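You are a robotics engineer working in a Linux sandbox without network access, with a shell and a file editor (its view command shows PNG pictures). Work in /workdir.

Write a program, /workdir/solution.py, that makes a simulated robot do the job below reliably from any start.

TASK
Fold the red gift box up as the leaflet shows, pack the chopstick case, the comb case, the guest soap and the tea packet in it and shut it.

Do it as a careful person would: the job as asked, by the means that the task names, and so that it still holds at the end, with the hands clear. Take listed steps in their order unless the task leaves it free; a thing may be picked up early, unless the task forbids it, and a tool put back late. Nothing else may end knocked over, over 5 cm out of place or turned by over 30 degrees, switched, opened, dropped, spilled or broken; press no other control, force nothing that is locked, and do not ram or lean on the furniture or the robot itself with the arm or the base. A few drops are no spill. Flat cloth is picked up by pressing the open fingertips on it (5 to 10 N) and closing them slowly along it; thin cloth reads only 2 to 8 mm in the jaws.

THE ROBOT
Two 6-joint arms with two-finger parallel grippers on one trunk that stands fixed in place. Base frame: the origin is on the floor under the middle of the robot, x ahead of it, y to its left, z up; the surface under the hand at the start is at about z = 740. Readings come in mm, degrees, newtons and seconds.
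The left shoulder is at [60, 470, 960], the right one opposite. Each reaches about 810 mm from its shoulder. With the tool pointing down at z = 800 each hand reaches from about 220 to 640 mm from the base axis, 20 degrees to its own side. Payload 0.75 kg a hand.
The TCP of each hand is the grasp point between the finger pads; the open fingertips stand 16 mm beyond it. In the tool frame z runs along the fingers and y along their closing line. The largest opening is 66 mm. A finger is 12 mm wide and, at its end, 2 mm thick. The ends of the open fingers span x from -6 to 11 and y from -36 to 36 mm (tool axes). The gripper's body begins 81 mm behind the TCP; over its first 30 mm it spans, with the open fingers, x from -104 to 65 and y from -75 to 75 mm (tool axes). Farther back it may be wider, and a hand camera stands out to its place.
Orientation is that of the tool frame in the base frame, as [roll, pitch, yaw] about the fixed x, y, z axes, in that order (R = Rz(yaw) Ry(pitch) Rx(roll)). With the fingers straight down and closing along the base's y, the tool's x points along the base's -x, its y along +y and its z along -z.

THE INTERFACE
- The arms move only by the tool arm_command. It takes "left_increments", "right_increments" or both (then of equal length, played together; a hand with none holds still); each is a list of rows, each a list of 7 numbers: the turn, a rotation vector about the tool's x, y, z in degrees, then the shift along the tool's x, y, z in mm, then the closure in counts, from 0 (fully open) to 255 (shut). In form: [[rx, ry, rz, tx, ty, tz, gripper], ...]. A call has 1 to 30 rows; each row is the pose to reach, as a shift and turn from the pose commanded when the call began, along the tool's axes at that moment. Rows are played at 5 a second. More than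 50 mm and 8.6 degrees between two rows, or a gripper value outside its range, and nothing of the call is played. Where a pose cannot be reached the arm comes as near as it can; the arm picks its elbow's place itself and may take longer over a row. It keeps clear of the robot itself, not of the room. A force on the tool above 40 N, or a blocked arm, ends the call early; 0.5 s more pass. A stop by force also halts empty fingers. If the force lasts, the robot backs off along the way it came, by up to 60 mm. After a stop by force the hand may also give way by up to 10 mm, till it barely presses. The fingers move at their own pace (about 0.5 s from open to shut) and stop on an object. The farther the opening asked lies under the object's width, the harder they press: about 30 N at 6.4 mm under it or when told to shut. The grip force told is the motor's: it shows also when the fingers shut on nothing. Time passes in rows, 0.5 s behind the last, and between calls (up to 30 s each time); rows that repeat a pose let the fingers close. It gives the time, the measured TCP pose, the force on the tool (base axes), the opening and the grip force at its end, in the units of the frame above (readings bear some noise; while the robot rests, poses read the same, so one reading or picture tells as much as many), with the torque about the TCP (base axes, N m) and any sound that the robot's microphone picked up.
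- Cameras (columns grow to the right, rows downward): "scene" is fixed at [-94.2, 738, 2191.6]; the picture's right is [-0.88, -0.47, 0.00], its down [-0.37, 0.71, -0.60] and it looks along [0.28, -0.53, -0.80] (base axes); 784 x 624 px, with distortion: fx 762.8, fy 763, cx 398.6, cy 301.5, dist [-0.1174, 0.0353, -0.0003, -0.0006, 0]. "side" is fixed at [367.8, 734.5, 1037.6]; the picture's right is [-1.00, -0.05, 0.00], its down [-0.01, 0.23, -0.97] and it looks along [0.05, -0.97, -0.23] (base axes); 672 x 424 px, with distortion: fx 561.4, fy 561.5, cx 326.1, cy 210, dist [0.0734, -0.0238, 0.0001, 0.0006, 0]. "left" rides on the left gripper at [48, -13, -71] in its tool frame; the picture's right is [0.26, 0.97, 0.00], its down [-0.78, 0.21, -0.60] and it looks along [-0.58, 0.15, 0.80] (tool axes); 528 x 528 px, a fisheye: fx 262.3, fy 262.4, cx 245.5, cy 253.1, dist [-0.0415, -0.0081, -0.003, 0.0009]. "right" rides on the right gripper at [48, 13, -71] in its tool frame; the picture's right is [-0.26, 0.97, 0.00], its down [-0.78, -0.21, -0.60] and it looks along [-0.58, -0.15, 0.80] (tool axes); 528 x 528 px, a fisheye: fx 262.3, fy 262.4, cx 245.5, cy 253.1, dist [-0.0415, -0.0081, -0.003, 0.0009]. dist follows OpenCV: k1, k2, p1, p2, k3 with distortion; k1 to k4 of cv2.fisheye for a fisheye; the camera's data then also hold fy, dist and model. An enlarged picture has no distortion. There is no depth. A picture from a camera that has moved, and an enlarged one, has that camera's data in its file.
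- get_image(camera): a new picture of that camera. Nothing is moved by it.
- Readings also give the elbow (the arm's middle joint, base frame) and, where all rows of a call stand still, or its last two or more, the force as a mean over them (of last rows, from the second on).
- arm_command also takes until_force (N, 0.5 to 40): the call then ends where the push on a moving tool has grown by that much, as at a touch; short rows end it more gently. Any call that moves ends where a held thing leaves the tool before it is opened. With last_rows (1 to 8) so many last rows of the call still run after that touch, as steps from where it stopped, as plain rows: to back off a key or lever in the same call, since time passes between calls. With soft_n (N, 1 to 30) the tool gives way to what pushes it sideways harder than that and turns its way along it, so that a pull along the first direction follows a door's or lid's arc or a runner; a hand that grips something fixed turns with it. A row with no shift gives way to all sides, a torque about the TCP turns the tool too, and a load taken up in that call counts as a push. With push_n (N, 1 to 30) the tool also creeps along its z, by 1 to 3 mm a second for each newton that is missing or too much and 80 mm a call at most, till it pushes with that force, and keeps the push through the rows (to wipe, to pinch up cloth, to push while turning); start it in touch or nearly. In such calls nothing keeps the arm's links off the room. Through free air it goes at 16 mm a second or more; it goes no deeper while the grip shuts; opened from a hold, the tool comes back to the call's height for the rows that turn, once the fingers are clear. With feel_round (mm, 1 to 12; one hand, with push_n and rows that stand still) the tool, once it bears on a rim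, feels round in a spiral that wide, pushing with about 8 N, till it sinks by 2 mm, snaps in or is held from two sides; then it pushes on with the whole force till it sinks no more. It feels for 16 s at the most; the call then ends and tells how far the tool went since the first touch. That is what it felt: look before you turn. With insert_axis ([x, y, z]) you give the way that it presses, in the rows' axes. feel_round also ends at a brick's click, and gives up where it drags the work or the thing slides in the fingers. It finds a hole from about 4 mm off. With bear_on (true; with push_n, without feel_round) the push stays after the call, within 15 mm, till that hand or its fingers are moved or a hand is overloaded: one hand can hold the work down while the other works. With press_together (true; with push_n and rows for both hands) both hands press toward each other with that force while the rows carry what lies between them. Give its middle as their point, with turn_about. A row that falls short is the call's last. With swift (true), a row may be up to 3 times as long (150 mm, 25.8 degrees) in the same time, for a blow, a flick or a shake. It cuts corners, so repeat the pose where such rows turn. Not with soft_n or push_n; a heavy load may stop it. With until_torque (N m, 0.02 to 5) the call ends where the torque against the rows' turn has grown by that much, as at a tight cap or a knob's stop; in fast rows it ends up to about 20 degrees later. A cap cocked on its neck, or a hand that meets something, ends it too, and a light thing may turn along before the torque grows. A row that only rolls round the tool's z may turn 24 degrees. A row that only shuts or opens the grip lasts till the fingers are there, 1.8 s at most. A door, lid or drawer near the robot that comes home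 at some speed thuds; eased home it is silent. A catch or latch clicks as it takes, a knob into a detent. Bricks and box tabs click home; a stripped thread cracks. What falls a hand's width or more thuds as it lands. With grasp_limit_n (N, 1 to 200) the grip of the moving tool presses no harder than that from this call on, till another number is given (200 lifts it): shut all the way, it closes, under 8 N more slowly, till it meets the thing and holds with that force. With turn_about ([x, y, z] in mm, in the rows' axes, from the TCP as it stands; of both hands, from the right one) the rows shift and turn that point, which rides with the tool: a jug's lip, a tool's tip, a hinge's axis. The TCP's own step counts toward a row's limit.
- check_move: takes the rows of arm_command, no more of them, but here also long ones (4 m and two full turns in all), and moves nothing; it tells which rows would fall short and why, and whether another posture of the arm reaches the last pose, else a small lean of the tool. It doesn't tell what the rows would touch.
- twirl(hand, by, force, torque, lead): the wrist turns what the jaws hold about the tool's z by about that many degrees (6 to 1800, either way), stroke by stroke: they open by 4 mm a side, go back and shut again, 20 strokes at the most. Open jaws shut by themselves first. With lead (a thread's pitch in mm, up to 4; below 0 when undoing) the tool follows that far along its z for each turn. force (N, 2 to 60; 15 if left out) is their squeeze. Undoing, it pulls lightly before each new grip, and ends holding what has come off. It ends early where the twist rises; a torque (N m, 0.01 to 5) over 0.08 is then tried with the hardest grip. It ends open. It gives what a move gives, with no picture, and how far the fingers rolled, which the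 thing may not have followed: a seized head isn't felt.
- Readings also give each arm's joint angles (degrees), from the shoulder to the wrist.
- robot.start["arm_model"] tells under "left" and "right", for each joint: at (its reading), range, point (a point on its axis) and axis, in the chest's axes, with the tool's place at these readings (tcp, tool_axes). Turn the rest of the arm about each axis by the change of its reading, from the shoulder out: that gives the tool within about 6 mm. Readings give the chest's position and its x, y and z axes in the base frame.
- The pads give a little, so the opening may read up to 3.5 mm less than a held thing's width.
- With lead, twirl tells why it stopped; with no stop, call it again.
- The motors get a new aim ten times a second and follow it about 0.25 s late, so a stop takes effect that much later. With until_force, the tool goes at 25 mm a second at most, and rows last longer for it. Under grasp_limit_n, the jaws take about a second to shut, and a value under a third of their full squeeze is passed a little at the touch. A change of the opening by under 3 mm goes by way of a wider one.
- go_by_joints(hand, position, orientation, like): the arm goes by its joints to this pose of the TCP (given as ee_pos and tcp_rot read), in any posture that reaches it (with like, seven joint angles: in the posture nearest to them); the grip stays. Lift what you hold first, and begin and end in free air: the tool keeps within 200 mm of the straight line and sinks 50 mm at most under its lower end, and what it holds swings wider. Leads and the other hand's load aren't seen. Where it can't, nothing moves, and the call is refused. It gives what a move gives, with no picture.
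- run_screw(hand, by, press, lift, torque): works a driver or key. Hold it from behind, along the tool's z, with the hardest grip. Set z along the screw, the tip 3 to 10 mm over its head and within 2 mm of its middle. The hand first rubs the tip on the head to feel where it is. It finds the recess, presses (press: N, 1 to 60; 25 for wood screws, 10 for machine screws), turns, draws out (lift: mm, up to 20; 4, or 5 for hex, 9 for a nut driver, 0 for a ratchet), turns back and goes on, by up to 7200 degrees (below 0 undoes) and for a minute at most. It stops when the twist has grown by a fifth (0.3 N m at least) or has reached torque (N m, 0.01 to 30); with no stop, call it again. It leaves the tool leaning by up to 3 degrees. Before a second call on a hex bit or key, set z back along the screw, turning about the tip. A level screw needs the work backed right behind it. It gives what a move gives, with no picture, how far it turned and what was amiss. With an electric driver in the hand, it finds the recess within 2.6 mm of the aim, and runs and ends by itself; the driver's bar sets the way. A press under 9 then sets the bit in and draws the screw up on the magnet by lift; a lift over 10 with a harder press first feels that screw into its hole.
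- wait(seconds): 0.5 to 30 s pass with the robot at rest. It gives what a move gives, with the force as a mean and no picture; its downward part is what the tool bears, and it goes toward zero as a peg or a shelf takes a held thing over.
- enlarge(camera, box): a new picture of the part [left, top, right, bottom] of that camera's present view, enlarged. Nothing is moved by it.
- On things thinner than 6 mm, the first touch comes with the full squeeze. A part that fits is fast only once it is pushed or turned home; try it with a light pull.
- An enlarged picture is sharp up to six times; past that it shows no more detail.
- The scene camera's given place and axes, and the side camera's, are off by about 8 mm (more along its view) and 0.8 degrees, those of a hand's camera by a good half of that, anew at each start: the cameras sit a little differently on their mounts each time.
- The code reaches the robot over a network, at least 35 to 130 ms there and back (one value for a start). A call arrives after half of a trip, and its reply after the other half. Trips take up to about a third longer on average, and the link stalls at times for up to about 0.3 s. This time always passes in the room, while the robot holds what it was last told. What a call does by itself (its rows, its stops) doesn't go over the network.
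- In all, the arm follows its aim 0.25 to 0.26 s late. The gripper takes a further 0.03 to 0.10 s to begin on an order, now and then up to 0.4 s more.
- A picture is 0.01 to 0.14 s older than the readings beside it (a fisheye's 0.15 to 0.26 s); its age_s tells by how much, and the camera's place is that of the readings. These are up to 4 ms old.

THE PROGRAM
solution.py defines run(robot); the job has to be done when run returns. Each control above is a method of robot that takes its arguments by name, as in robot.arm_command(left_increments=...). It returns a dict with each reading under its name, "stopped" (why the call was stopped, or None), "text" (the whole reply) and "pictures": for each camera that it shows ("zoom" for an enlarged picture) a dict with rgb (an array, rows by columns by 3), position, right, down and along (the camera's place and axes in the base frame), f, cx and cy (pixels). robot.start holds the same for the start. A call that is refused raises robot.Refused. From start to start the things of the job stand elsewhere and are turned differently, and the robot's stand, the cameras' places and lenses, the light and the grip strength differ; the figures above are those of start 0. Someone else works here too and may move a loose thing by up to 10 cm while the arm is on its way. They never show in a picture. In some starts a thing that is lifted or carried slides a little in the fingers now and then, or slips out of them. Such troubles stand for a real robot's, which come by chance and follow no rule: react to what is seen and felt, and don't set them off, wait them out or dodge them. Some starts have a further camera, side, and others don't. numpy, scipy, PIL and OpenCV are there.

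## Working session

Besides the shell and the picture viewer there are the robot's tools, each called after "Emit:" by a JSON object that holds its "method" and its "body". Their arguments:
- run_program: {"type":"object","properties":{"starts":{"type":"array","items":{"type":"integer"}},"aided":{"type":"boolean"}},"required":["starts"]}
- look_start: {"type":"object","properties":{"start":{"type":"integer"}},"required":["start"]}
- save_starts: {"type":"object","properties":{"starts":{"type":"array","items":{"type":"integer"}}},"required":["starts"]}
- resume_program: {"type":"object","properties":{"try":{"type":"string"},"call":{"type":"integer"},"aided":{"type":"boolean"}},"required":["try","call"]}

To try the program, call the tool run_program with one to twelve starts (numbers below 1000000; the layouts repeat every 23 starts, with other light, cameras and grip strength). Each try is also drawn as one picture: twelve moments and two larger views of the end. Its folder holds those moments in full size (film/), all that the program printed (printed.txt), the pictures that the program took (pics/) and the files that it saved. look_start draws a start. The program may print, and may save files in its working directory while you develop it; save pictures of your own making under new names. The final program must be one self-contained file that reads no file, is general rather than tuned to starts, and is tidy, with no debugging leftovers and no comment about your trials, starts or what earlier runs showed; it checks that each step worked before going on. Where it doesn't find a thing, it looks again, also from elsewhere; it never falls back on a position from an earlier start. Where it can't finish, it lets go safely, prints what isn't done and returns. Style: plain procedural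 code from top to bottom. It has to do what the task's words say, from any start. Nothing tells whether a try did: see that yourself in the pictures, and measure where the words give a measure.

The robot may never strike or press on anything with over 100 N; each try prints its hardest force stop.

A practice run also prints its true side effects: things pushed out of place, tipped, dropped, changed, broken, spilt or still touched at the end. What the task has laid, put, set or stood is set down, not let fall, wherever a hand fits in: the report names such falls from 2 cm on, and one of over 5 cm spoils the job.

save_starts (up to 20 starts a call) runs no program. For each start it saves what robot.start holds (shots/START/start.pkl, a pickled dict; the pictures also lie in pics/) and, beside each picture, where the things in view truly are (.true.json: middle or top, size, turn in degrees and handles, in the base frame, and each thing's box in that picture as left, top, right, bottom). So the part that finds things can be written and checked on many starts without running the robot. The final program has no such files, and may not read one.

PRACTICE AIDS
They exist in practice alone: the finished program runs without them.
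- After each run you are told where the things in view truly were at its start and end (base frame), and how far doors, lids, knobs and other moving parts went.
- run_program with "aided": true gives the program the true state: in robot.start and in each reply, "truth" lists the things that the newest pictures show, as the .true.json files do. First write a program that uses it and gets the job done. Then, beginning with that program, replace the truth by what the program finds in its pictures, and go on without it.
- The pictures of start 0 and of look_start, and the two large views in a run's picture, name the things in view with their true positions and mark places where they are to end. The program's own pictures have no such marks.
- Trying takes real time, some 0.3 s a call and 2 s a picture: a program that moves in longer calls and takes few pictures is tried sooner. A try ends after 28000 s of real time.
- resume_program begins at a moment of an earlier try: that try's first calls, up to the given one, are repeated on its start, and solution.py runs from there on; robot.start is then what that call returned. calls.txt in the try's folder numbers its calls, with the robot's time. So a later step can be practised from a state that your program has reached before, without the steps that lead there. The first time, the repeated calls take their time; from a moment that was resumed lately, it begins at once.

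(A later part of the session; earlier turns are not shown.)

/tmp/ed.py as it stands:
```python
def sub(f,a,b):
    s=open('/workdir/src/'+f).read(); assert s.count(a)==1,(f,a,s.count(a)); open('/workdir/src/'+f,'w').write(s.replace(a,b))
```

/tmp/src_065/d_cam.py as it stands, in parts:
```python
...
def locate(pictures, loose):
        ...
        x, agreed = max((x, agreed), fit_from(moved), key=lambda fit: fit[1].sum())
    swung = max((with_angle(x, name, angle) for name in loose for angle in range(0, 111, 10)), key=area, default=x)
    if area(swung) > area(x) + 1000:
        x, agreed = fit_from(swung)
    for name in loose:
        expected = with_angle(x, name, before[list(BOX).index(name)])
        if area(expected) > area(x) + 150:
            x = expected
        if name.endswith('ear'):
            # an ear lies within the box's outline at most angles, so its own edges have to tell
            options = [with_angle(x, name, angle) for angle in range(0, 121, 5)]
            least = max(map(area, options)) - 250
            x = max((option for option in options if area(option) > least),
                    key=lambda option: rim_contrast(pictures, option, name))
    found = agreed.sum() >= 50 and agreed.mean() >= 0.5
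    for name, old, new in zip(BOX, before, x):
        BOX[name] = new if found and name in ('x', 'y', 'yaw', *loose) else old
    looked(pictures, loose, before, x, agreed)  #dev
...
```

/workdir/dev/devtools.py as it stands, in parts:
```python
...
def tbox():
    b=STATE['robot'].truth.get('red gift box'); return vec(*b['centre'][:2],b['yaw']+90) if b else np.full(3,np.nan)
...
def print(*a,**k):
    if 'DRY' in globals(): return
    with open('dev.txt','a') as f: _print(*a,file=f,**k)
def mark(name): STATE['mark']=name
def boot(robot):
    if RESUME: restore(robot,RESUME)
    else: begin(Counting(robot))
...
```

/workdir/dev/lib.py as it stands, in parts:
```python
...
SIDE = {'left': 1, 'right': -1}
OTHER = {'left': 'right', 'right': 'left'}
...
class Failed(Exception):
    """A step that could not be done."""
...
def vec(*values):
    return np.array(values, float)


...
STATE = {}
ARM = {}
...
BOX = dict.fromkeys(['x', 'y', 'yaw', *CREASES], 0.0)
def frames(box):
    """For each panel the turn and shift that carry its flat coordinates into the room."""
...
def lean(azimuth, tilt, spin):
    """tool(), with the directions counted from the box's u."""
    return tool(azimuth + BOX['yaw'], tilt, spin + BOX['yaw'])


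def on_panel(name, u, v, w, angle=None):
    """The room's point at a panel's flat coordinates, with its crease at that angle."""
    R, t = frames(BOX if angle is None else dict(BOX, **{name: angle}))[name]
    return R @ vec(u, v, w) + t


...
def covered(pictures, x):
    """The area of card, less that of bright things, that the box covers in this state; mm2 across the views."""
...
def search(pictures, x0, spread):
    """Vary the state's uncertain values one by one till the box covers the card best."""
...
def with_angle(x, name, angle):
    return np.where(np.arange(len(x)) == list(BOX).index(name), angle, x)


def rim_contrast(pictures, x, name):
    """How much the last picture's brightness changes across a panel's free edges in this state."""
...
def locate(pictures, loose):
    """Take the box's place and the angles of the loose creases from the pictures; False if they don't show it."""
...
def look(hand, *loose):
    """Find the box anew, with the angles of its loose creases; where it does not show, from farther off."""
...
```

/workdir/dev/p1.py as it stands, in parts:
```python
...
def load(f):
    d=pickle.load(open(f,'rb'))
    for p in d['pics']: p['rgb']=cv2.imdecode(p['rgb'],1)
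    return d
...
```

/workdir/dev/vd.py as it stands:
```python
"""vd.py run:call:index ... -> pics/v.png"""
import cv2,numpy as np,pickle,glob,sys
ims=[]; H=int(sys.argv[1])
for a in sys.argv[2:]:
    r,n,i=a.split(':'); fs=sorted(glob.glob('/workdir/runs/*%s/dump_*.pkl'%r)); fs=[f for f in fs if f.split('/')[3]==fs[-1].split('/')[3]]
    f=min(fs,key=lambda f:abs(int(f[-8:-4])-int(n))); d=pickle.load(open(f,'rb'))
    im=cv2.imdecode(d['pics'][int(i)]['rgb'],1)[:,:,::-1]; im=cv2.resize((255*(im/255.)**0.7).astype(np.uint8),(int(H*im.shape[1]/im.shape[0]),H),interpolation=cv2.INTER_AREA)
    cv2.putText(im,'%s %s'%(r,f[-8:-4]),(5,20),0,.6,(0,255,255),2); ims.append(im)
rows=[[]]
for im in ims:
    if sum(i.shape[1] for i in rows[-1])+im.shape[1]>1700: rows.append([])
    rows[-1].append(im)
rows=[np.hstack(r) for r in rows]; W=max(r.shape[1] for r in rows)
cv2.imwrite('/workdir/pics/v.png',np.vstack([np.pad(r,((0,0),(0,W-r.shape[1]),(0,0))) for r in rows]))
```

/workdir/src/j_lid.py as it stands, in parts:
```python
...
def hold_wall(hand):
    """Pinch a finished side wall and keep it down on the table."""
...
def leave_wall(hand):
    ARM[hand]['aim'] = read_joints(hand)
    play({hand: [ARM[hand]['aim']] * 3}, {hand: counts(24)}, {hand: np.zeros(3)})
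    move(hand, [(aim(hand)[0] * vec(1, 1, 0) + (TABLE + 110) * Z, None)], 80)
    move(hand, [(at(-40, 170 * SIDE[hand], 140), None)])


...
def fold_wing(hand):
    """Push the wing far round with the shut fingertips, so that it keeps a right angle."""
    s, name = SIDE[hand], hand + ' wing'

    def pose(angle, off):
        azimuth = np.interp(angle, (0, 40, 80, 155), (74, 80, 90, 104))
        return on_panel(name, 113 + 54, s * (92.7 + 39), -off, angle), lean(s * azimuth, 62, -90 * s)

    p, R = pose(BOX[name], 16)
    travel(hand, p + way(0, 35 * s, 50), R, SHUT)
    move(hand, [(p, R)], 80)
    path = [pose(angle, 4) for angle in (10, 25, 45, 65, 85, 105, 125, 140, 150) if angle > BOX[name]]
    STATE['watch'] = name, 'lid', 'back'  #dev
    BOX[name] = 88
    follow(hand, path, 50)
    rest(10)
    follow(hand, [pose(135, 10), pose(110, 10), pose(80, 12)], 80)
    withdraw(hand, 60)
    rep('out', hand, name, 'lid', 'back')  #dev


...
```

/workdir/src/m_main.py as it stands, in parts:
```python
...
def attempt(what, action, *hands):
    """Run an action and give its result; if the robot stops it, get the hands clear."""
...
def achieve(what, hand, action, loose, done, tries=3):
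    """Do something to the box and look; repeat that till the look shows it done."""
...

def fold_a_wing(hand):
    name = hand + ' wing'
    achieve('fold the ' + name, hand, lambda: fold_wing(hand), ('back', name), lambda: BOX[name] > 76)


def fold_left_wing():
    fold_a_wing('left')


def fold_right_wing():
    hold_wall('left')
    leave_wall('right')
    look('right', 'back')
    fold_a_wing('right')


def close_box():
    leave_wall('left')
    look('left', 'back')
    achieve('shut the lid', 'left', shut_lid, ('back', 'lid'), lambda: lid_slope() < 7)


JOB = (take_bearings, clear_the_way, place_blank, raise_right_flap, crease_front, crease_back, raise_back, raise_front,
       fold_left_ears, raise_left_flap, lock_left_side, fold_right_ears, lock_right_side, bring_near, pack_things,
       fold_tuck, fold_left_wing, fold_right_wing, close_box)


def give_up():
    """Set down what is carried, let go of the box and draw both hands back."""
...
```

```bash
cd /workdir; cat runs/068_start117/dev.txt | cut -c1-220; ls runs/068_start117; python3 dev/vd.py 340 068_start117:575:0 068_start117:583:0 068_start117:587:0 068_start117:591:0 068_start117:595:0 068_start117:599:0 068_start117:587:1 068_start117:591:1 068_start117:587:2
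```

```text
  [574] start [ 87.5 131.7 107.7] F [-7.5  3.7  2.4] Lwing=-1.4 lid=0.6? back=85.7? Louter=89.5? Ltop=90.9 Lbackear=89.5 [344.0, -31.0, 741.0] -2.0 0 gap 0.0
  [575] follow [ 70.9 131.6 110.7] F [10.1 -2.8 -4.7]  [344.0, -31.0, 741.0] -2.0 0 gap 0.0
  [578] a10 [ 70.9 131.6 110.7] F [10.1 -2.8 -4.7] Lwing=1.5 lid=0.6? back=85.7? Louter=89.5? Ltop=90.9 Lbackear=89.5 [344.0, -31.0, 741.0] -2.0 0 gap 0.0
  [579] follow [ 61.6 132.  111.5] F [10.6 -1.8 -5.7]  [344.0, -31.0, 741.0] -2.0 0 gap 0.0
  [582] a25 [ 61.6 132.  111.5] F [10.6 -1.8 -5.7] Lwing=8.3 lid=0.6? back=85.7? Louter=89.5? Ltop=90.9 Lbackear=89.5 [344.0, -31.0, 741.0] -2.0 0 gap 0.0
  [583] follow [ 51.  125.1 115.1] F [ 9.4 -2.2 -6.1]  [343.0, -31.0, 741.0] -1.0 0 gap 0.0
  [586] a45 [ 51.  125.1 115.1] F [ 9.4 -2.2 -6.1] Lwing=14.9 lid=0.6? back=85.7? Louter=89.5? Ltop=90.9 Lbackear=89.5 [343.0, -31.0, 741.0] -1.0 0 gap 0.0
  [587] follow [ 42.5 114.7 116.8] F [ 9.5 -1.5 -4.9]  [342.0, -30.0, 741.0] -1.0 0 gap 0.0
  [590] a65 [ 42.5 114.7 116.8] F [ 9.5 -1.5 -4.9] Lwing=18.5 lid=0.6? back=85.7? Louter=89.5? Ltop=90.9 Lbackear=89.5 [342.0, -30.0, 741.0] -1.0 0 gap 0.0
  MOVED 591 guest soap [343.0, 26.0, 751.0] -2.0 -> [339.0, 27.0, 751.0] -1.0
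  [591] follow [ 40.8 104.9 117.3] F [10.7  0.4 -5.1]  [339.0, -29.0, 741.0] 1.0 0 gap 0.0
  [594] a85 [ 40.8 104.9 117.3] F [10.7  0.4 -5.1] Lwing=22.6 lid=0.6? back=85.7? Louter=89.5? Ltop=90.9 Lbackear=89.5 [339.0, -29.0, 741.0] 1.0 0 gap 0.0
  [595] follow [ 45.8  96.3 117.3] F [ 9.6  4.9 -2.4]  [340.0, -30.0, 741.0] 0.0 0 gap 0.0
  [598] a105 [ 45.8  96.3 117.3] F [ 9.6  4.9 -2.4] Lwing=32.4 lid=11.0 back=85.7? Louter=89.5? Ltop=90.9 Lbackear=89.5 [340.0, -30.0, 741.0] 0.0 0 gap 0.0
calls.txt
dev.txt
dump_0574.pkl
dump_0578.pkl
dump_0582.pkl
dump_0586.pkl
dump_0590.pkl
dump_0594.pkl
dump_0598.pkl
film
film.png
log.pkl
pics
printed.txt
solution.py
```

View /workdir/pics/v.png

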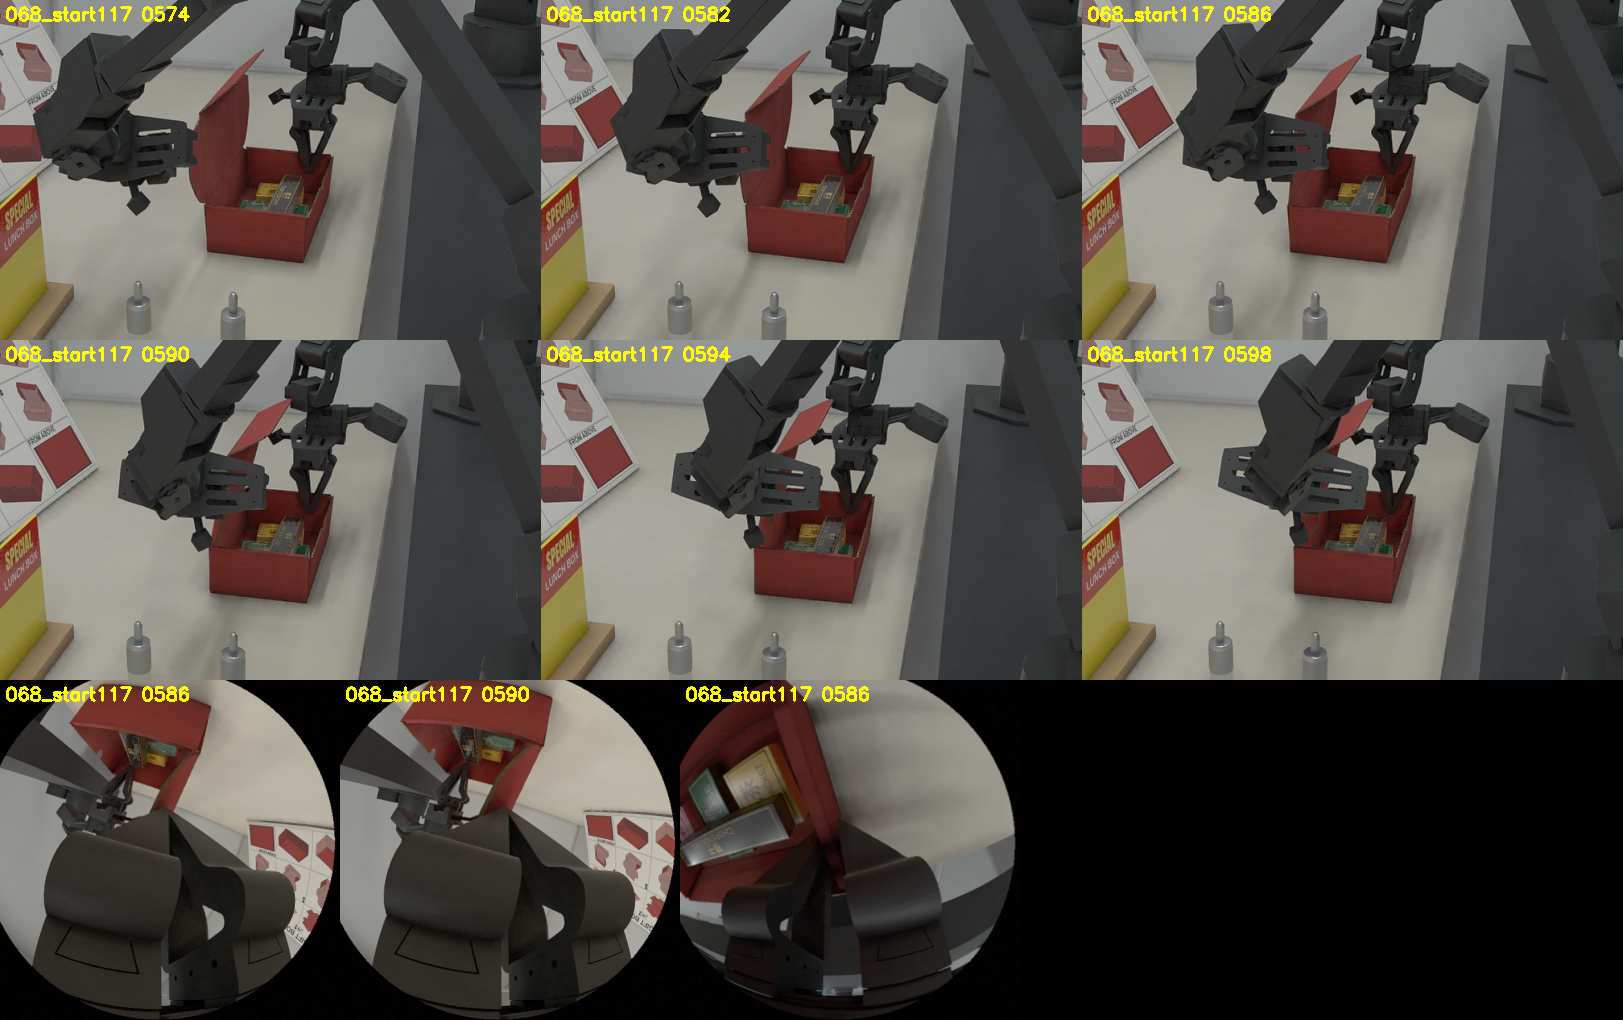

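```bash
cd /workdir/dev; cat p1.py | head -40; cat t1.py
```

```text
import sys,glob,pickle,time,cv2,numpy as np
sys.path.insert(0,'/workdir/dev'); import lib; from lib import *
np.set_printoptions(precision=1,suppress=True,linewidth=200)
def load(f):
    d=pickle.load(open(f,'rb'))
    for p in d['pics']: p['rgb']=cv2.imdecode(p['rgb'],1)
    return d
def tbox(d):
    b=d['truth']['red gift box']; return dict(x=b['centre'][0],y=b['centre'][1],yaw=b['yaw']+90)
def overlay(p,box,pose):
    im=np.ascontiguousarray((255*(p['rgb']/255.)**0.7).astype(np.uint8)[:,:,::-1]); R,t=rim_frames(box)
    px=np.int32(np.clip(project(p,np.einsum('nij,nj->ni',R,RIM_CORNER)+t,pose),-2000,2000)*16)
    for ring in np.split(px,np.flatnonzero(np.diff(RIM_PANEL))+1): cv2.polylines(im,[ring],True,(255,255,0),1,cv2.LINE_AA,4)
    return im
if __name__=='__main__':
  rng=np.random.default_rng(0)
  for r in sys.argv[1:]:
    fs=sorted(glob.glob('/workdir/runs/%s/dump_*.pkl'%r)); d=load(fs[0]); BOX.update(dict.fromkeys(BOX,0.),**tbox(d))
    z=d['pics'][0]; t0=time.process_time()
    x,C,n=match([z],{},[vec(10,10,10,.8,.8,.8)]); err=x[len(BOX):]; print(r,'scene',err,np.sqrt(np.diag(C))[len(BOX):],n,'%.2fs'%(time.process_time()-t0))
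    for f in fs[1:]:
        d=load(f)
        if d['label']!='look': continue
        z=d['pics'][0]; z['pose']=corrected(z['pose'],err); T=tbox(d)
        BOX.update({k:v for k,v in d['BOX'].items() if k in BOX}); BOX.update(x=T['x']+rng.normal()*5,y=T['y']+rng.normal()*5,yaw=T['yaw']+rng.normal()*2)
        sp=dict.fromkeys(CREASES,3); sp.update(x=8,y=8,yaw=3.5,front=8,back=8); t0=time.process_time()
        x,C,n=match([z],sp,[np.full(6,1e-3)]); b=dict(zip(BOX,x)); sd=dict(zip(BOX,np.sqrt(np.diag(C))))
        print('  %d %-16s n%3d'%(d['n'],d['mark'],n),vec(*[b[k]-T[k] for k in T]),' '.join('%s %.0f/%.0f'%(k.replace('left ','L').replace('right ','R'),b[k],d['truth'][k]['now']) for k in CREASES if k in d['truth'] and d['truth'][k]['n']>=d['n']-1 and abs(b[k]-d['truth'][k]['now'])>2.5),'%.2fs'%(time.process_time()-t0))
"""offline regression of locate on stored looks: t1.py pattern runs..."""
import sys; sys.path.insert(0,'/workdir/dev'); from p1 import *
from multiprocessing import Pool
def one(f):
    d=pickle.load(open(f,'rb'))
    if d['label']!='look' or not d['loose'] or not any(sys.argv[1] in n for n in d['loose']): return
    d=load(f); BOX.update(zip(BOX,d['before'])); t0=time.process_time()
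    ok=locate(d['pics'],d['loose']); old=dict(zip(BOX,d['x'])); out=[]
    for n in d['loose']:
        t=d['truth'].get(n,{}); tv=t.get('now',np.nan); fresh=t.get('n',0)>=d['n']-3
        if abs(BOX[n]-old[n])>4 or (abs(BOX[n]-tv)>8 and ('ear' in n or 'lid' in n)): out.append('%s new %.0f old %.0f true %.0f%s'%(n,BOX[n],old[n],tv,'' if fresh else '?'))
    return '%s %d %s %s %.1fs'%(f.split('/')[3],d['n'],ok,out,time.process_time()-t0) if out or not ok else ''
if __name__=='__main__':
    fs=sorted(sum([glob.glob('/workdir/runs/%s/dump_*.pkl'%r) for r in sys.argv[2:]],[]))
    with Pool(4) as p: r=[x for x in p.map(one,fs,4) if x is not None]
    print(len(r),'looks'); print('\n'.join(filter(None,r)))
```

```bash
cd /workdir/dev; cat > t5.py <<'E'
"""wing looks: crease error before the fold, and rim contrast scans after it"""
import sys; sys.path.insert(0,'/workdir/dev'); from p1 import *
from multiprocessing import Pool
def one(f):
    d=pickle.load(open(f,'rb'))
    if d['label']!='look' or d['mark'] not in ('fold_tuck','fold_left_wing','fold_right_wing','close_box'): return
    if d['mark']=='close_box' and 'lid' in d['loose']: return
    d=load(f); T=d['truth']; x=d['x']; b=dict(zip(BOX,x)); cam=d['pics'][-1]['camera']
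    B=d['BOX']; tb=tbox(d)
    true=dict(b,x=tb['x']+d['frame'][0],y=tb['y']+d['frame'][1],yaw=tb['yaw']+d['frame'][2],back=T['back']['now'],lid=T['lid']['now'])
    def cr(box,s): R,t=frames(box)['lid']; return R@vec(165,s*92.7,0)+t
    out='%s %d %-15s %-5s back %.0f/%.0f lid %.0f/%.0f eL %s eR %s'%(f.split('/')[3],d['n'],d['mark'],cam,b['back'],true['back'],b['lid'],true['lid'],(cr(B,1)-cr(true,1))[:2],(cr(B,-1)-cr(true,-1))[:2])
    for h in SIDE:
        n=h+' wing'; A=list(range(-10,121,10)); o=[with_angle(x,n,a) for a in A]
        c=vec(*[rim_contrast(d['pics'],s,n) for s in o]); ar=vec(*[covered(d['pics'],s) for s in o])
        k=np.argmax(np.where(ar>ar.max()-250,c,0))
        out+=' | %s true %3.0f rim %3d area %3d both %3d'%(h[0],T[n]['now'],A[c.argmax()],A[ar.argmax()],A[k])
    return out
if __name__=='__main__':
    fs=sorted(sum([glob.glob('/workdir/runs/%s/dump_0[5-7]*.pkl'%r) for r in sys.argv[1:]],[]))
    with Pool(4) as p: r=[x for x in p.map(one,fs,4) if x is not None]
    open('/tmp/t5.txt','w').write('\n'.join(r)); print(len(r))
E
OMP_NUM_THREADS=1 python3 t5.py '06[4-7]*'; python3 - <<'E'
import re,collections,numpy as np
L=open('/tmp/t5.txt').read().split('\n')
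g=collections.defaultdict(list); seen=collections.Counter()
for l in L:
    w=l.split(); seen[w[0],w[2]]+=1; g[w[2],seen[w[0],w[2]],w[3]].append(l)
for k,ls in g.items():
    e=np.array([[float(v) for m in re.findall(r'e[LR] \[([^\]]*)\]',l) for v in m.split()] for l in ls])
    print(k,len(ls),'mean',e.mean(0).round(1),'sd',e.std(0).round(1),'max',e.max(0),'min',e.min(0))
    for side in 'lr':
        v=np.array([[float(x) for x in re.search(side+r' true +(\S+) rim +(\S+) area +(\S+) both +(\S+)',l).groups()] for l in ls])
        print('   ',side,'bad rim/area/both',[(abs(v[:,i]-v[:,0])>15).sum() for i in (1,2,3)],[tuple(r) for r in v.astype(int).tolist() if abs(r[3]-r[0])>15 or 10<r[0]<70][:8])
E
```

```text
186
('fold_tuck', 1, 'left') 31 mean [ 3.3 -0.5  3.6 -0.5] sd [2.  1.6 1.7 1.6] max [7.9 3.5 6.7 3.5] min [-0.  -3.2  0.5 -3.2]
    l bad rim/area/both [np.int64(0), np.int64(0), np.int64(0)] []
    r bad rim/area/both [np.int64(0), np.int64(0), np.int64(0)] []
('fold_tuck', 2, 'left') 31 mean [ 3.9 -0.6  4.1 -0.6] sd [2.  1.9 1.9 1.9] max [7.9 4.2 9.7 4.2] min [ 0.4 -3.5  0.6 -3.5]
    l bad rim/area/both [np.int64(0), np.int64(0), np.int64(0)] []
    r bad rim/area/both [np.int64(0), np.int64(0), np.int64(0)] []
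('fold_left_wing', 1, 'left') 31 mean [ 2.1 -0.3  2.6 -0.3] sd [2.1 1.7 2.1 1.7] max [8.  3.9 7.7 3.9] min [-2.5 -3.  -0.9 -3. ]
    l bad rim/area/both [np.int64(3), np.int64(29), np.int64(1)] [(29, 30, 10, 30), (30, 10, 20, 30), (89, 30, 40, 30)]
    r bad rim/area/both [np.int64(2), np.int64(0), np.int64(1)] [(0, 50, 0, 40)]
('fold_right_wing', 1, 'right') 31 mean [ 2.2 -0.4  2.7 -0.4] sd [2.2 1.7 2.1 1.7] max [7.9 3.6 7.3 3.6] min [-1.9 -3.3 -1.4 -3.3]
    l bad rim/area/both [np.int64(9), np.int64(2), np.int64(9)] [(89, 70, 90, 70), (92, 70, 100, 70), (86, 70, 90, 70), (87, 70, 70, 70), (88, 70, 100, 70), (87, 70, 90, 70), (29, 30, 30, 30), (29, 30, 20, 30)]
    r bad rim/area/both [np.int64(0), np.int64(0), np.int64(0)] []
('fold_right_wing', 2, 'right') 31 mean [ 1.7 -0.4  2.  -0.5] sd [2.1 1.7 2.  1.7] max [6.9 3.9 8.6 3.9] min [-2.1 -3.  -1.9 -3. ]
    l bad rim/area/both [np.int64(6), np.int64(0), np.int64(6)] [(88, 70, 90, 70), (87, 70, 80, 70), (88, 70, 90, 70), (87, 70, 90, 70), (29, 30, 30, 30), (29, 20, 20, 20), (89, 70, 90, 70), (87, 70, 80, 70)]
    r bad rim/area/both [np.int64(5), np.int64(8), np.int64(0)] []
('close_box', 1, 'left') 31 mean [ 1.9 -0.5  2.3 -0.5] sd [2.1 1.7 2.  1.7] max [6.8 4.  9.  4. ] min [-2.  -3.2 -1.1 -3.3]
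    l bad rim/area/both [np.int64(4), np.int64(28), np.int64(1)] [(86, 30, 40, 30), (29, 10, 20, 30), (29, 20, 20, 20)]
    r bad rim/area/both [np.int64(0), np.int64(0), np.int64(0)] []
```

```bash
cd /workdir/dev; cat > t6.py <<'E'
import sys; sys.path.insert(0,'/workdir/dev'); from p1 import *
from multiprocessing import Pool
def one(f):
    d=pickle.load(open(f,'rb'))
    if d['label']!='look' or d['mark'] not in ('fold_tuck','fold_left_wing','fold_right_wing','close_box'): return
    if d['mark']=='close_box' and 'lid' in d['loose']: return
    d=load(f); T=d['truth']; cam=d['pics'][-1]['camera']; tb=tbox(d)
    BOX.update(zip(BOX,d['before'])); BOX.update(back=85.6)
    far=OTHER[cam]+' wing'
    ok=locate(d['pics'],('lid',far)+(('tuck',) if 'tuck' in d['loose'] else ())); B=dict(BOX)
    true=dict(B,x=tb['x']+d['frame'][0],y=tb['y']+d['frame'][1],yaw=tb['yaw']+d['frame'][2],back=T['back']['now'],lid=T['lid']['now'])
    def cr(box,s): R,t=frames(box)['lid']; return R@vec(165,s*92.7,0)+t
    return f.split('/')[3],d['n'],d['mark'],cam,ok,np.r_[(cr(B,1)-cr(true,1))[:2],(cr(B,-1)-cr(true,-1))[:2],B['x']-true['x'],B['lid']+B['back']-true['lid']-true['back']],B[far],T[far]['now']
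if __name__=='__main__':
    fs=sorted(sum([glob.glob('/workdir/runs/%s/dump_0[5-7]*.pkl'%r) for r in sys.argv[1:]],[]))
    with Pool(4) as p: r=[x for x in p.map(one,fs,4) if x is not None]
    import collections; g=collections.defaultdict(list); seen=collections.Counter()
    for x in r: seen[x[0],x[2]]+=1; g[x[2],seen[x[0],x[2]],x[3]].append(x)
    for k,v in g.items():
        e=np.array([x[5] for x in v]); print(k,sum(x[4] for x in v),len(v),'mean',e.mean(0),'sd',e.std(0),'max',e.max(0),'min',e.min(0)); print('    ',[(x[0],round(x[6]),x[7]) for x in v if abs(x[6]-x[7])>8 or 10<x[7]<70])
E
OMP_NUM_THREADS=1 python3 t6.py '06[4-7]*'
```

```text
('fold_tuck', 1, 'left') 31 31 mean [ 2.4 -0.5  2.7 -0.5  2.7  0.1] sd [2.4 1.6 2.3 1.6 1.6 1. ] max [6.8 3.5 6.  3.5 6.2 4. ] min [-4.8 -3.2 -4.9 -3.2 -1.3 -0.7]
     []
('fold_tuck', 2, 'left') 31 31 mean [ 2.4 -0.6  2.6 -0.6  2.7  0.2] sd [2.5 1.9 2.4 1.9 1.7 1. ] max [6.  4.3 7.  4.2 6.1 4.3] min [-6.  -3.7 -6.  -3.7 -2.2 -0.9]
     []
('fold_left_wing', 1, 'left') 31 31 mean [ 3.8 -0.3  4.2 -0.3  3.  -0.7] sd [2.4 1.7 2.1 1.7 1.4 0.7] max [11.   3.9  9.4  3.9  6.6  0.7] min [-0.4 -2.9  0.8 -3.   0.2 -2.6]
     [('067_start111', 12, 0.5)]
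('fold_right_wing', 1, 'right') 31 31 mean [ 3.8 -0.4  4.2 -0.4  3.1 -0.6] sd [2.5 1.7 2.2 1.7 1.3 0.8] max [10.3  3.6  9.6  3.6  6.7  1.2] min [-0.6 -3.2  1.1 -3.2  0.8 -2.8]
     [('067_start111', 31, 29.4), ('067_start117', 27, 29.4), ('067_start137', 103, 93.5)]
('fold_right_wing', 2, 'right') 31 31 mean [ 4.4 -0.4  4.7 -0.4  3.2 -1. ] sd [2.6 1.7 2.4 1.7 1.4 1. ] max [10.5  3.9 10.   3.8  7.1  0.3] min [ 0.4 -3.1  1.3 -3.1  0.8 -4. ]
     [('067_start111', 125, 29.3), ('067_start117', 130, 29.3), ('067_start137', 102, 93.4)]
('close_box', 1, 'left') 31 31 mean [ 3.9 -0.5  4.4 -0.5  3.  -0.8] sd [2.5 1.7 2.2 1.7 1.4 0.8] max [9.7 4.  9.5 3.9 6.8 0.6] min [-0.2 -3.2  1.2 -3.2  0.7 -3.3]
     []
```

```bash
cd /workdir; python3 - <<'E'
exec(open('/tmp/ed.py').read())
sub('j_lid.py','''    """Push the wing far round with the shut fingertips, so that it keeps a right angle."""
    s, name = SIDE[hand], hand + ' wing'

    def pose(angle, off):
        azimuth = np.interp(angle, (0, 40, 80, 155), (74, 80, 90, 104))
        return on_panel(name, 113 + 54, s * (92.7 + 39), -off, angle), lean(s * azimuth, 62, -90 * s)
''','''    """Push the wing far round with the shut fingertips; their way bulges forward, as the lid gives at first."""
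    s, name = SIDE[hand], hand + ' wing'

    def pose(angle, off):
        azimuth = np.interp(angle, (0, 40, 80, 155), (74, 80, 90, 104))
        radius = np.interp(angle, (10, 45, 65, 105), (39, 44, 44, 38))
        return on_panel(name, 113 + 48, s * (92.7 + radius), -off, angle), lean(s * azimuth, 62, -90 * s)
''')
sub('d_cam.py',"""        if name.endswith('ear'):
            # an ear lies within""","""        if name.endswith(('ear', 'wing')):
            # such a flap lies within""")
sub('m_main.py','''def fold_a_wing(hand):
    name = hand + ' wing'
    achieve('fold the ' + name, hand, lambda: fold_wing(hand), ('back', name), lambda: BOX[name] > 76)


def fold_left_wing():
    fold_a_wing('left')


def fold_right_wing():
    hold_wall('left')
    leave_wall('right')
    look('right', 'back')
    fold_a_wing('right')


def close_box():
    leave_wall('left')
    look('left', 'back')
    achieve(''','''def fold_a_wing(hand):
    """The other hand holds the box meanwhile and then looks, as a wing shows best from the far side."""
    name, other = hand + ' wing', OTHER[hand]
    for _ in range(3):
        if not ARM[other]['push'].any():
            hold_wall(other)
            look(hand, 'back')
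        attempt('fold the ' + name, lambda: fold_wing(hand), hand)
        look(hand, 'back', 'lid')
        leave_wall(other)
        look(other, 'back', 'lid', name)
        if BOX[name] > 55:
            BOX[name] = 88
            return
        print('NOT DONE', name)  #dev
    raise Failed('could not fold the ' + name)


def fold_left_wing():
    fold_a_wing('left')


def fold_right_wing():
    fold_a_wing('right')


def close_box():
    achieve(''')
E
cat > dev/z1.py <<'E'
def run(robot):
    boot(robot)
    for step in (fold_left_wing,fold_right_wing,close_box):
        STATE['phase']=step.__name__; mark(step.__name__); print('--',step.__name__); step()
E
python3 build.py dev/y2.py; python3 dry.py 7 2>&1 | tail -14 | cut -c1-200 | head -4
python3 build.py dev/z1.py /workdir/runs/067_start117/cp_fold_left_wing.pkl
```

```text
fold_tuck 
fold_left_wing Lrail/board:4
fold_right_wing Lfish/leftwing:3
close_box Lrail/board:16
```

Emit:
{"method": "resume_program", "body": {"try": "067_start117", "call": 569, "aided": true}}

```text
start 117: the program ran to its end; ended at 1193 s after 103 calls; force stops 0; side effects: none; picture: runs/069_start117/film.png
truly, at the start (base frame, mm): red gift box middle [402.0, -102.0, 741.0], turned -127.0 degrees; chopstick case middle [324.0, 193.0, 748.0], turned 54.0 degrees; red gift box inside top [405.0, -105.0, 742.0], turned -127.0 degrees; comb case middle [300.0, -528.0, 748.0], turned -64.0 degrees; guest soap middle [502.0, 108.0, 751.0], turned 73.0 degrees; tea packet middle [413.0, -440.0, 749.0], turned -32.0 degrees; red gift box right lid wing middle [469.0, -295.0, 741.0], turned to 0.0 degrees (shut 90.0, open 0.0); red gift box right back ear middle [394.0, -250.0, 741.0], turned to -0.0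 degrees (shut 90.0, open 0.0); red gift box lid middle [536.0, -203.0, 741.0], turned to 0.0 degrees (shut 90.0, open 0.0); red gift box right inner wall middle [287.0, -255.0, 741.0], turned to -0.0 degrees (shut 90.0, open 0.0); red gift box right wall top middle [306.0, -230.0, 741.0], turned to -0.0 degrees (shut 90.0, open 0.0); red gift box tuck flap middle [600.0, -252.0, 741.0], turned to 0.0 degrees (shut 90.0, open 0.0); red gift box right outer wall middle [324.0, -206.0, 741.0], turned to -0.0 degrees (shut 90.0, open 0.0); red gift box front wall middle [335.0, -52.0, 741.0], turned to 0.0 degrees (shut 90.0, open 0.0); red gift box back wall middle [470.0, -153.0, 741.0], turned to -0.0 degrees (shut 90.0, open 0.0); red gift box left front ear middle [410.0, 46.0, 741.0], turned to -0.0 degrees (shut 90.0, open 0.0)
truly, at the end (base frame, mm): red gift box middle [338.0, -30.0, 741.0], turned -92.0 degrees; chopstick case middle [324.0, -32.0, 768.0], turned 88.0 degrees; comb case middle [338.0, -35.0, 750.0], turned 1.0 degrees; tea packet middle [337.0, -86.0, 751.0], turned 3.0 degrees; knurled post middle [325.0, 295.0, 780.0], turned 90.0 degrees; knurled post middle [415.0, 295.0, 780.0], turned 90.0 degrees; red gift box left wall top middle [342.0, 68.0, 798.0], turned to 91.4 degrees (shut 90.0, open 0.0); red gift box right wall top middle [334.0, -129.0, 798.0], turned to 90.9 degrees (shut 90.0, open 0.0); offer board middle [542.0, 310.0, 815.0], turned -90.0 degrees; red gift box left outer wall middle [342.0, 71.0, 770.0], turned to 89.5 degrees (shut 90.0, open 0.0); red gift box left lid wing middle [345.0, 61.0, 775.0], turned to 93.0 degrees (shut 90.0, open 0.0); red gift box left inner wall middle [342.0, 66.0, 770.0], turned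 to 88.6 degrees (shut 90.0, open 0.0); red gift box right outer wall middle [334.0, -131.0, 770.0], turned to 89.5 degrees (shut 90.0, open 0.0); red gift box left front ear middle [308.0, 69.0, 770.0], turned to 89.5 degrees (shut 90.0, open 0.0); red gift box right back ear middle [367.0, -130.0, 770.0], turned to 89.5 degrees (shut 90.0, open 0.0); red gift box right lid wing middle [339.0, -123.0, 774.0], turned to 89.8 degrees (shut 90.0, open 0.0)
truly, parts that move: red gift box right lid wing turns from 90 (shut) to 0 (open) degrees: 0 at the start, 0 to 150.9 on the way, 89.8 at the end; red gift box right back ear turns from 90 (shut) to 0 (open) degrees: -0 at the start, -0 to 89.6 on the way, 89.5 at the end; red gift box lid turns from 90 (shut) to 0 (open) degrees: 0 at the start, -3.5 to 96.1 on the way, 96.1 at the end; red gift box right inner wall turns from 90 (shut) to 0 (open) degrees: -0 at the start, -0 to 89.6 on the way, 88.7 at the end; red gift box right wall top turns from 90 (shut) to 0 (open) degrees: -0 at the start, -0 to 91.2 on the way, 90.9 at the end; red gift box tuck flap turns from 90 (shut) to 0 (open) degrees: 0 at the start, 0 to 108.7 on the way, 82.9 at the end; red gift box right outer wall turns from 90 (shut) to 0 (open) degrees: -0 at the start, -0 to 90 on the way, 89.5 at the end; red gift box front wall turns from 90 (shut) to 0 (open) degrees: 0 at the start, 0 to 85.8 on the way, 84.9 at the end
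```

```bash
cd /workdir; cat $(ls -d runs/*_start117 | tail -1)/dev.txt | grep -v "MOVED.* \(case\|soap\|packet\)" | cut -c1-170
```

```text
-- fold_left_wing
  [572] follow [ 70.3 132.2 104.3] F [10.  -3.  -5.1] Lwing=1.0 lid=0.6? back=85.7? [344.0, -31.0, 741.0] -2.0 0 gap 0.1
  [573] follow [ 58.9 133.1 106.6] F [ 8.9 -3.  -5.7] Lwing=9.8 lid=0.6? back=85.7? [344.0, -31.0, 741.0] -2.0 0 gap 0.1
  [574] follow [ 48.2 129.  109.9] F [ 8.7 -1.4 -4.6] Lwing=17.2 lid=0.6? back=85.7? [342.0, -30.0, 741.0] -1.0 0 gap 0.1
  [575] follow [ 33.5 115.5 110.1] F [ 9.1 -2.4 -5.9] Lwing=52.8 lid=0.6? back=85.7? [342.0, -30.0, 741.0] -1.0 0 gap 0.1
  [576] follow [ 30.1  98.8 110.7] F [ 7.8 -2.1 -5.4] Lwing=90.1 lid=0.6? back=85.7? [342.0, -30.0, 741.0] -1.0 0 gap 0.1
  [577] follow [ 33.   86.7 110. ] F [1.3 1.4 3.2] Lwing=113.8 lid=0.6? back=85.7? [342.0, -30.0, 741.0] -1.0 0 gap 0.1
  [578] follow [ 36.6  73.4 108.3] F [-5.2  5.   2.5] Lwing=133.6 lid=-0.0 back=85.7? [342.0, -30.0, 741.0] -1.0 0 gap 0.1
  [579] follow [ 41.5  63.5 108.7] F [-5.4  4.5  2.7] Lwing=144.6 lid=-3.0 back=85.7? [342.0, -30.0, 741.0] -1.0 0 gap 0.1
  [580] follow [ 49.9  62.  107.6] F [-6.4  5.2  3.1] Lwing=155.3 lid=-3.4 back=85.7? [342.0, -30.0, 741.0] -1.0 0 gap 0.1
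  [582] follow [ 37.4  73.4 109.7] F [ 6.7 -4.6 -6.2] Lwing=129.5 lid=-2.6 back=85.7? [343.0, -30.0, 741.0] -1.0 0 gap 0.1
  [583] follow [ 33.1  89.  110.2] F [ 6.4 -4.9 -6.8] Lwing=105.7 lid=-2.6? back=85.7? [343.0, -30.0, 741.0] -1.0 0 gap 0.1
  [584] follow [ 33.5 112.7 109.6] F [-5.5  2.   2.6] Lwing=93.1 lid=-2.6? back=85.7? [343.0, -30.0, 741.0] -1.0 0 gap 0.1
  [585] out [ 33.5 165.1 139. ] F [ 6.7 -3.6 -6.6] Lwing=93.1 lid=-2.6? back=85.7 [343.0, -30.0, 741.0] -1.0 0 gap 0.1
[589 1029s] look left n785/903 [346.  -22.   -0.4] err [ 1.2 -2.1 -0.1] back 85/86 lid -1/-1
[597 1043s] look right n792/931 [346.2 -22.   -0.4] err [ 1.3 -2.2 -0.1] back 85/? lid -1/? Lwing 75/93 Rbackear 81/90
-- fold_right_wing
[606 1057s] look right n746/854 [347.1 -22.1  -0.4] err [ 2.2 -1.2 -0.1] back 86/86 Lbackear 84/90
  [609] follow [  63.  -132.5  104.9] F [ 9.4  1.8 -5.4] Rwing=4.1 lid=-1.0? back=85.7? [343.0, -31.0, 741.0] -1.0 0 gap 0.0
  [610] follow [  52.1 -133.2  106.3] F [ 8.4  0.7 -5.3] Rwing=12.2 lid=-1.0? back=85.7? [342.0, -31.0, 741.0] -2.0 0 gap 0.0
  [611] follow [  37.3 -127.1  108.6] F [ 8.3  1.8 -5.8] Rwing=30.0 lid=-1.0? back=85.7? [341.0, -31.0, 741.0] -2.0 0 gap 0.0
  [612] follow [  25.1 -115.3  108.7] F [ 8.8  1.7 -6.6] Rwing=57.6 lid=-1.0? back=85.7? [340.0, -31.0, 741.0] -2.0 0 gap 0.0
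  [613] follow [ 23.3 -99.5 109. ] F [ 6.9  0.9 -5.5] Rwing=87.4 lid=-1.0? back=85.7? [340.0, -31.0, 741.0] -3.0 0 gap 0.0
  [614] follow [ 25.1 -86.7 108.8] F [ 6.4  1.9 -4.9] Rwing=110.3 lid=-1.0? back=85.7? [340.0, -31.0, 741.0] -3.0 0 gap 0.0
  [615] follow [ 28.4 -73.4 106.6] F [-4.3 -3.7  2.2] Rwing=129.1 lid=1.2 back=85.7? [340.0, -31.0, 741.0] -2.0 0 gap 0.0
  [616] follow [ 35.4 -65.8 107.3] F [-5.3 -5.2  3.7] Rwing=141.2 lid=-1.8 back=85.7? [340.0, -31.0, 741.0] -2.0 0 gap 0.0
  [617] follow [ 40.3 -61.2 107.4] F [-4.9 -4.7  2.8] Rwing=149.0 lid=-2.7 back=85.7? [340.0, -31.0, 741.0] -2.0 0 gap 0.0
  [619] follow [ 29.8 -73.1 108.5] F [ 5.6  4.6 -6.3] Rwing=126.7 lid=-2.6 back=85.7? [341.0, -31.0, 741.0] -2.0 0 gap 0.0
  [620] follow [ 25.  -89.9 108.9] F [ 4.9  3.9 -6.3] Rwing=102.1 lid=-2.6? back=85.7? [341.0, -31.0, 741.0] -2.0 0 gap 0.0
  [621] follow [  24.7 -111.5  108.2] F [-5.8 -3.   2.5] Rwing=89.9 lid=-2.6? back=85.7? [341.0, -31.0, 741.0] -2.0 0 gap 0.0
  [622] out [  24.4 -165.1  137.7] F [ 5.9  3.1 -5.2] Rwing=89.8 lid=-2.6? back=85.6 [341.0, -31.0, 741.0] -2.0 0 gap 0.0
[626 1092s] look right n776/878 [345.2 -22.9  -1.6] err [ 2.3 -2.  -0.3] back 86/86 lid -2/-1
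[634 1106s] look left n805/1043 [341.3 -23.   -1.7] err [-1.5 -2.2 -0.3] back 82/? lid 2/? Rwing 80/90
-- close_box
  [637] steer 95 46 [ 69.7   9.4 165.8] F [13.9 -8.3 -5.1] lid=-0.1 tuck=51.4 Lwing=93.0 Rwing=89.8 back=85.6 front=85.8? [341.0, -31.0, 741.0] -2.0 0 gap 41.7
  [638] steer 82 58 [ 42.6  11.3 157.9] F [ 8.9 -5.4 -2.3] lid=13.3 tuck=68.6 Lwing=93.0 Rwing=89.8 back=85.6 front=85.8? [341.0, -31.0, 741.0] -2.0 0 gap 41.8
  [639] steer 74 74 [ 27.3  10.1 152.5] F [11.2 -7.5 -1.5] lid=20.6 tuck=80.5 Lwing=93.0 Rwing=89.8 back=85.7 front=85.8? [341.0, -31.0, 741.0] -2.0 0 gap 41.8
  [640] steer 66 88 [ 12.    8.7 140.7] F [10.1 -9.3  0.6] lid=30.2 tuck=89.9 Lwing=93.0 Rwing=89.8 back=85.7 front=85.8 [341.0, -31.0, 741.0] -2.0 0 gap 41.8
  [641] steer 60 98 [  8.3   8.5 129.3] F [-6.3  7.   4.1] lid=34.5 tuck=100.1 Lwing=93.0 Rwing=89.8 back=85.7 front=85.8 [341.0, -31.0, 741.0] -2.0 0 gap 46.2
  [644] backed [70.3 -7.  34.9] F [-8.6 -7.6  3.4]  [341.0, -31.0, 741.0] -2.0 0 gap 40.2
  [645] steer 50 105 [ -3.5   7.4 114.3] F [ 7.6 -9.   0.5] lid=46.3 tuck=104.6 Lwing=93.0 Rwing=89.8 back=85.7 front=85.8 [341.0, -31.0, 741.0] -2.0 0 gap 46.1
  [646] steer 40 107 [-9.6  6.8 99.9] F [-6.9  8.8  1.8] lid=54.4 tuck=104.5 Lwing=93.0 Rwing=89.8 back=85.8 front=85.8 [340.0, -31.0, 741.0] -2.0 0 gap 52.5
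  [647] steer 30 107 [-16.5   7.3  85.7] F [ 2.7 -5.6 -3.4] lid=64.5 tuck=108.7 Lwing=93.0 Rwing=89.8 back=86.1 front=85.8 [340.0, -31.0, 741.0] -2.0 0 gap 49.2
  [648] steer 18 105 [-21.7   7.9  68.2] F [ 0.3 -2.7  3.7] lid=77.3 tuck=106.0 Lwing=93.0 Rwing=89.8 back=86.1 front=85.8 [340.0, -30.0, 741.0] -2.0 0 gap 50.3
[652 1131s] entered | ([340.0, -30.0, 741.0], -2.0, 0) back=86 front=86 Lbackear=90? Lfrontear=90 Linner=89 Louter=90 Ltop=92 Lwing=93 lid=78 Rbackear=90 Rfrontear=90? Ri
  [653] press 13 [-28.6   9.3  66.4] F [-3.5  7.3  3.1] lid=81.8 tuck=92.3 Lwing=93.0 Rwing=89.8 back=86.1 front=85.8 [338.0, -30.0, 741.0] -2.0 0 gap 58.4
  [654] press 7 [-34.2  10.   64. ] F [-4.9  8.8  3. ] lid=89.4 tuck=88.0 Lwing=93.0 Rwing=89.8 back=86.1 front=85.0 [338.0, -29.0, 741.0] -2.0 0 gap 66.0
  [655] press -1 [-34.6   9.5  61.3] F [-6.3 10.3  5.1] lid=96.0 tuck=82.9 Lwing=93.0 Rwing=89.8 back=86.1 front=85.0 [338.0, -29.0, 741.0] -2.0 0 gap 66.0
[660 1157s] pressed | ([338.0, -30.0, 741.0], -2.0, 0) back=86 front=85 Lbackear=90? Lfrontear=90 Linner=89 Louter=90 Ltop=91 Lwing=93 lid=96 Rbackear=90 Rfrontear=90? Ri
[667 1166s] look right n686/842 [342.1 -21.9  -1.4] err [ 2.2 -2.  -0.1] back 86/86 lid 111/96
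[672 1192s] look left n636/898 [337.2 -21.8  -1.7] err [-2.7 -2.  -0.4] back 81/? lid 116/? Louter 79/90
```

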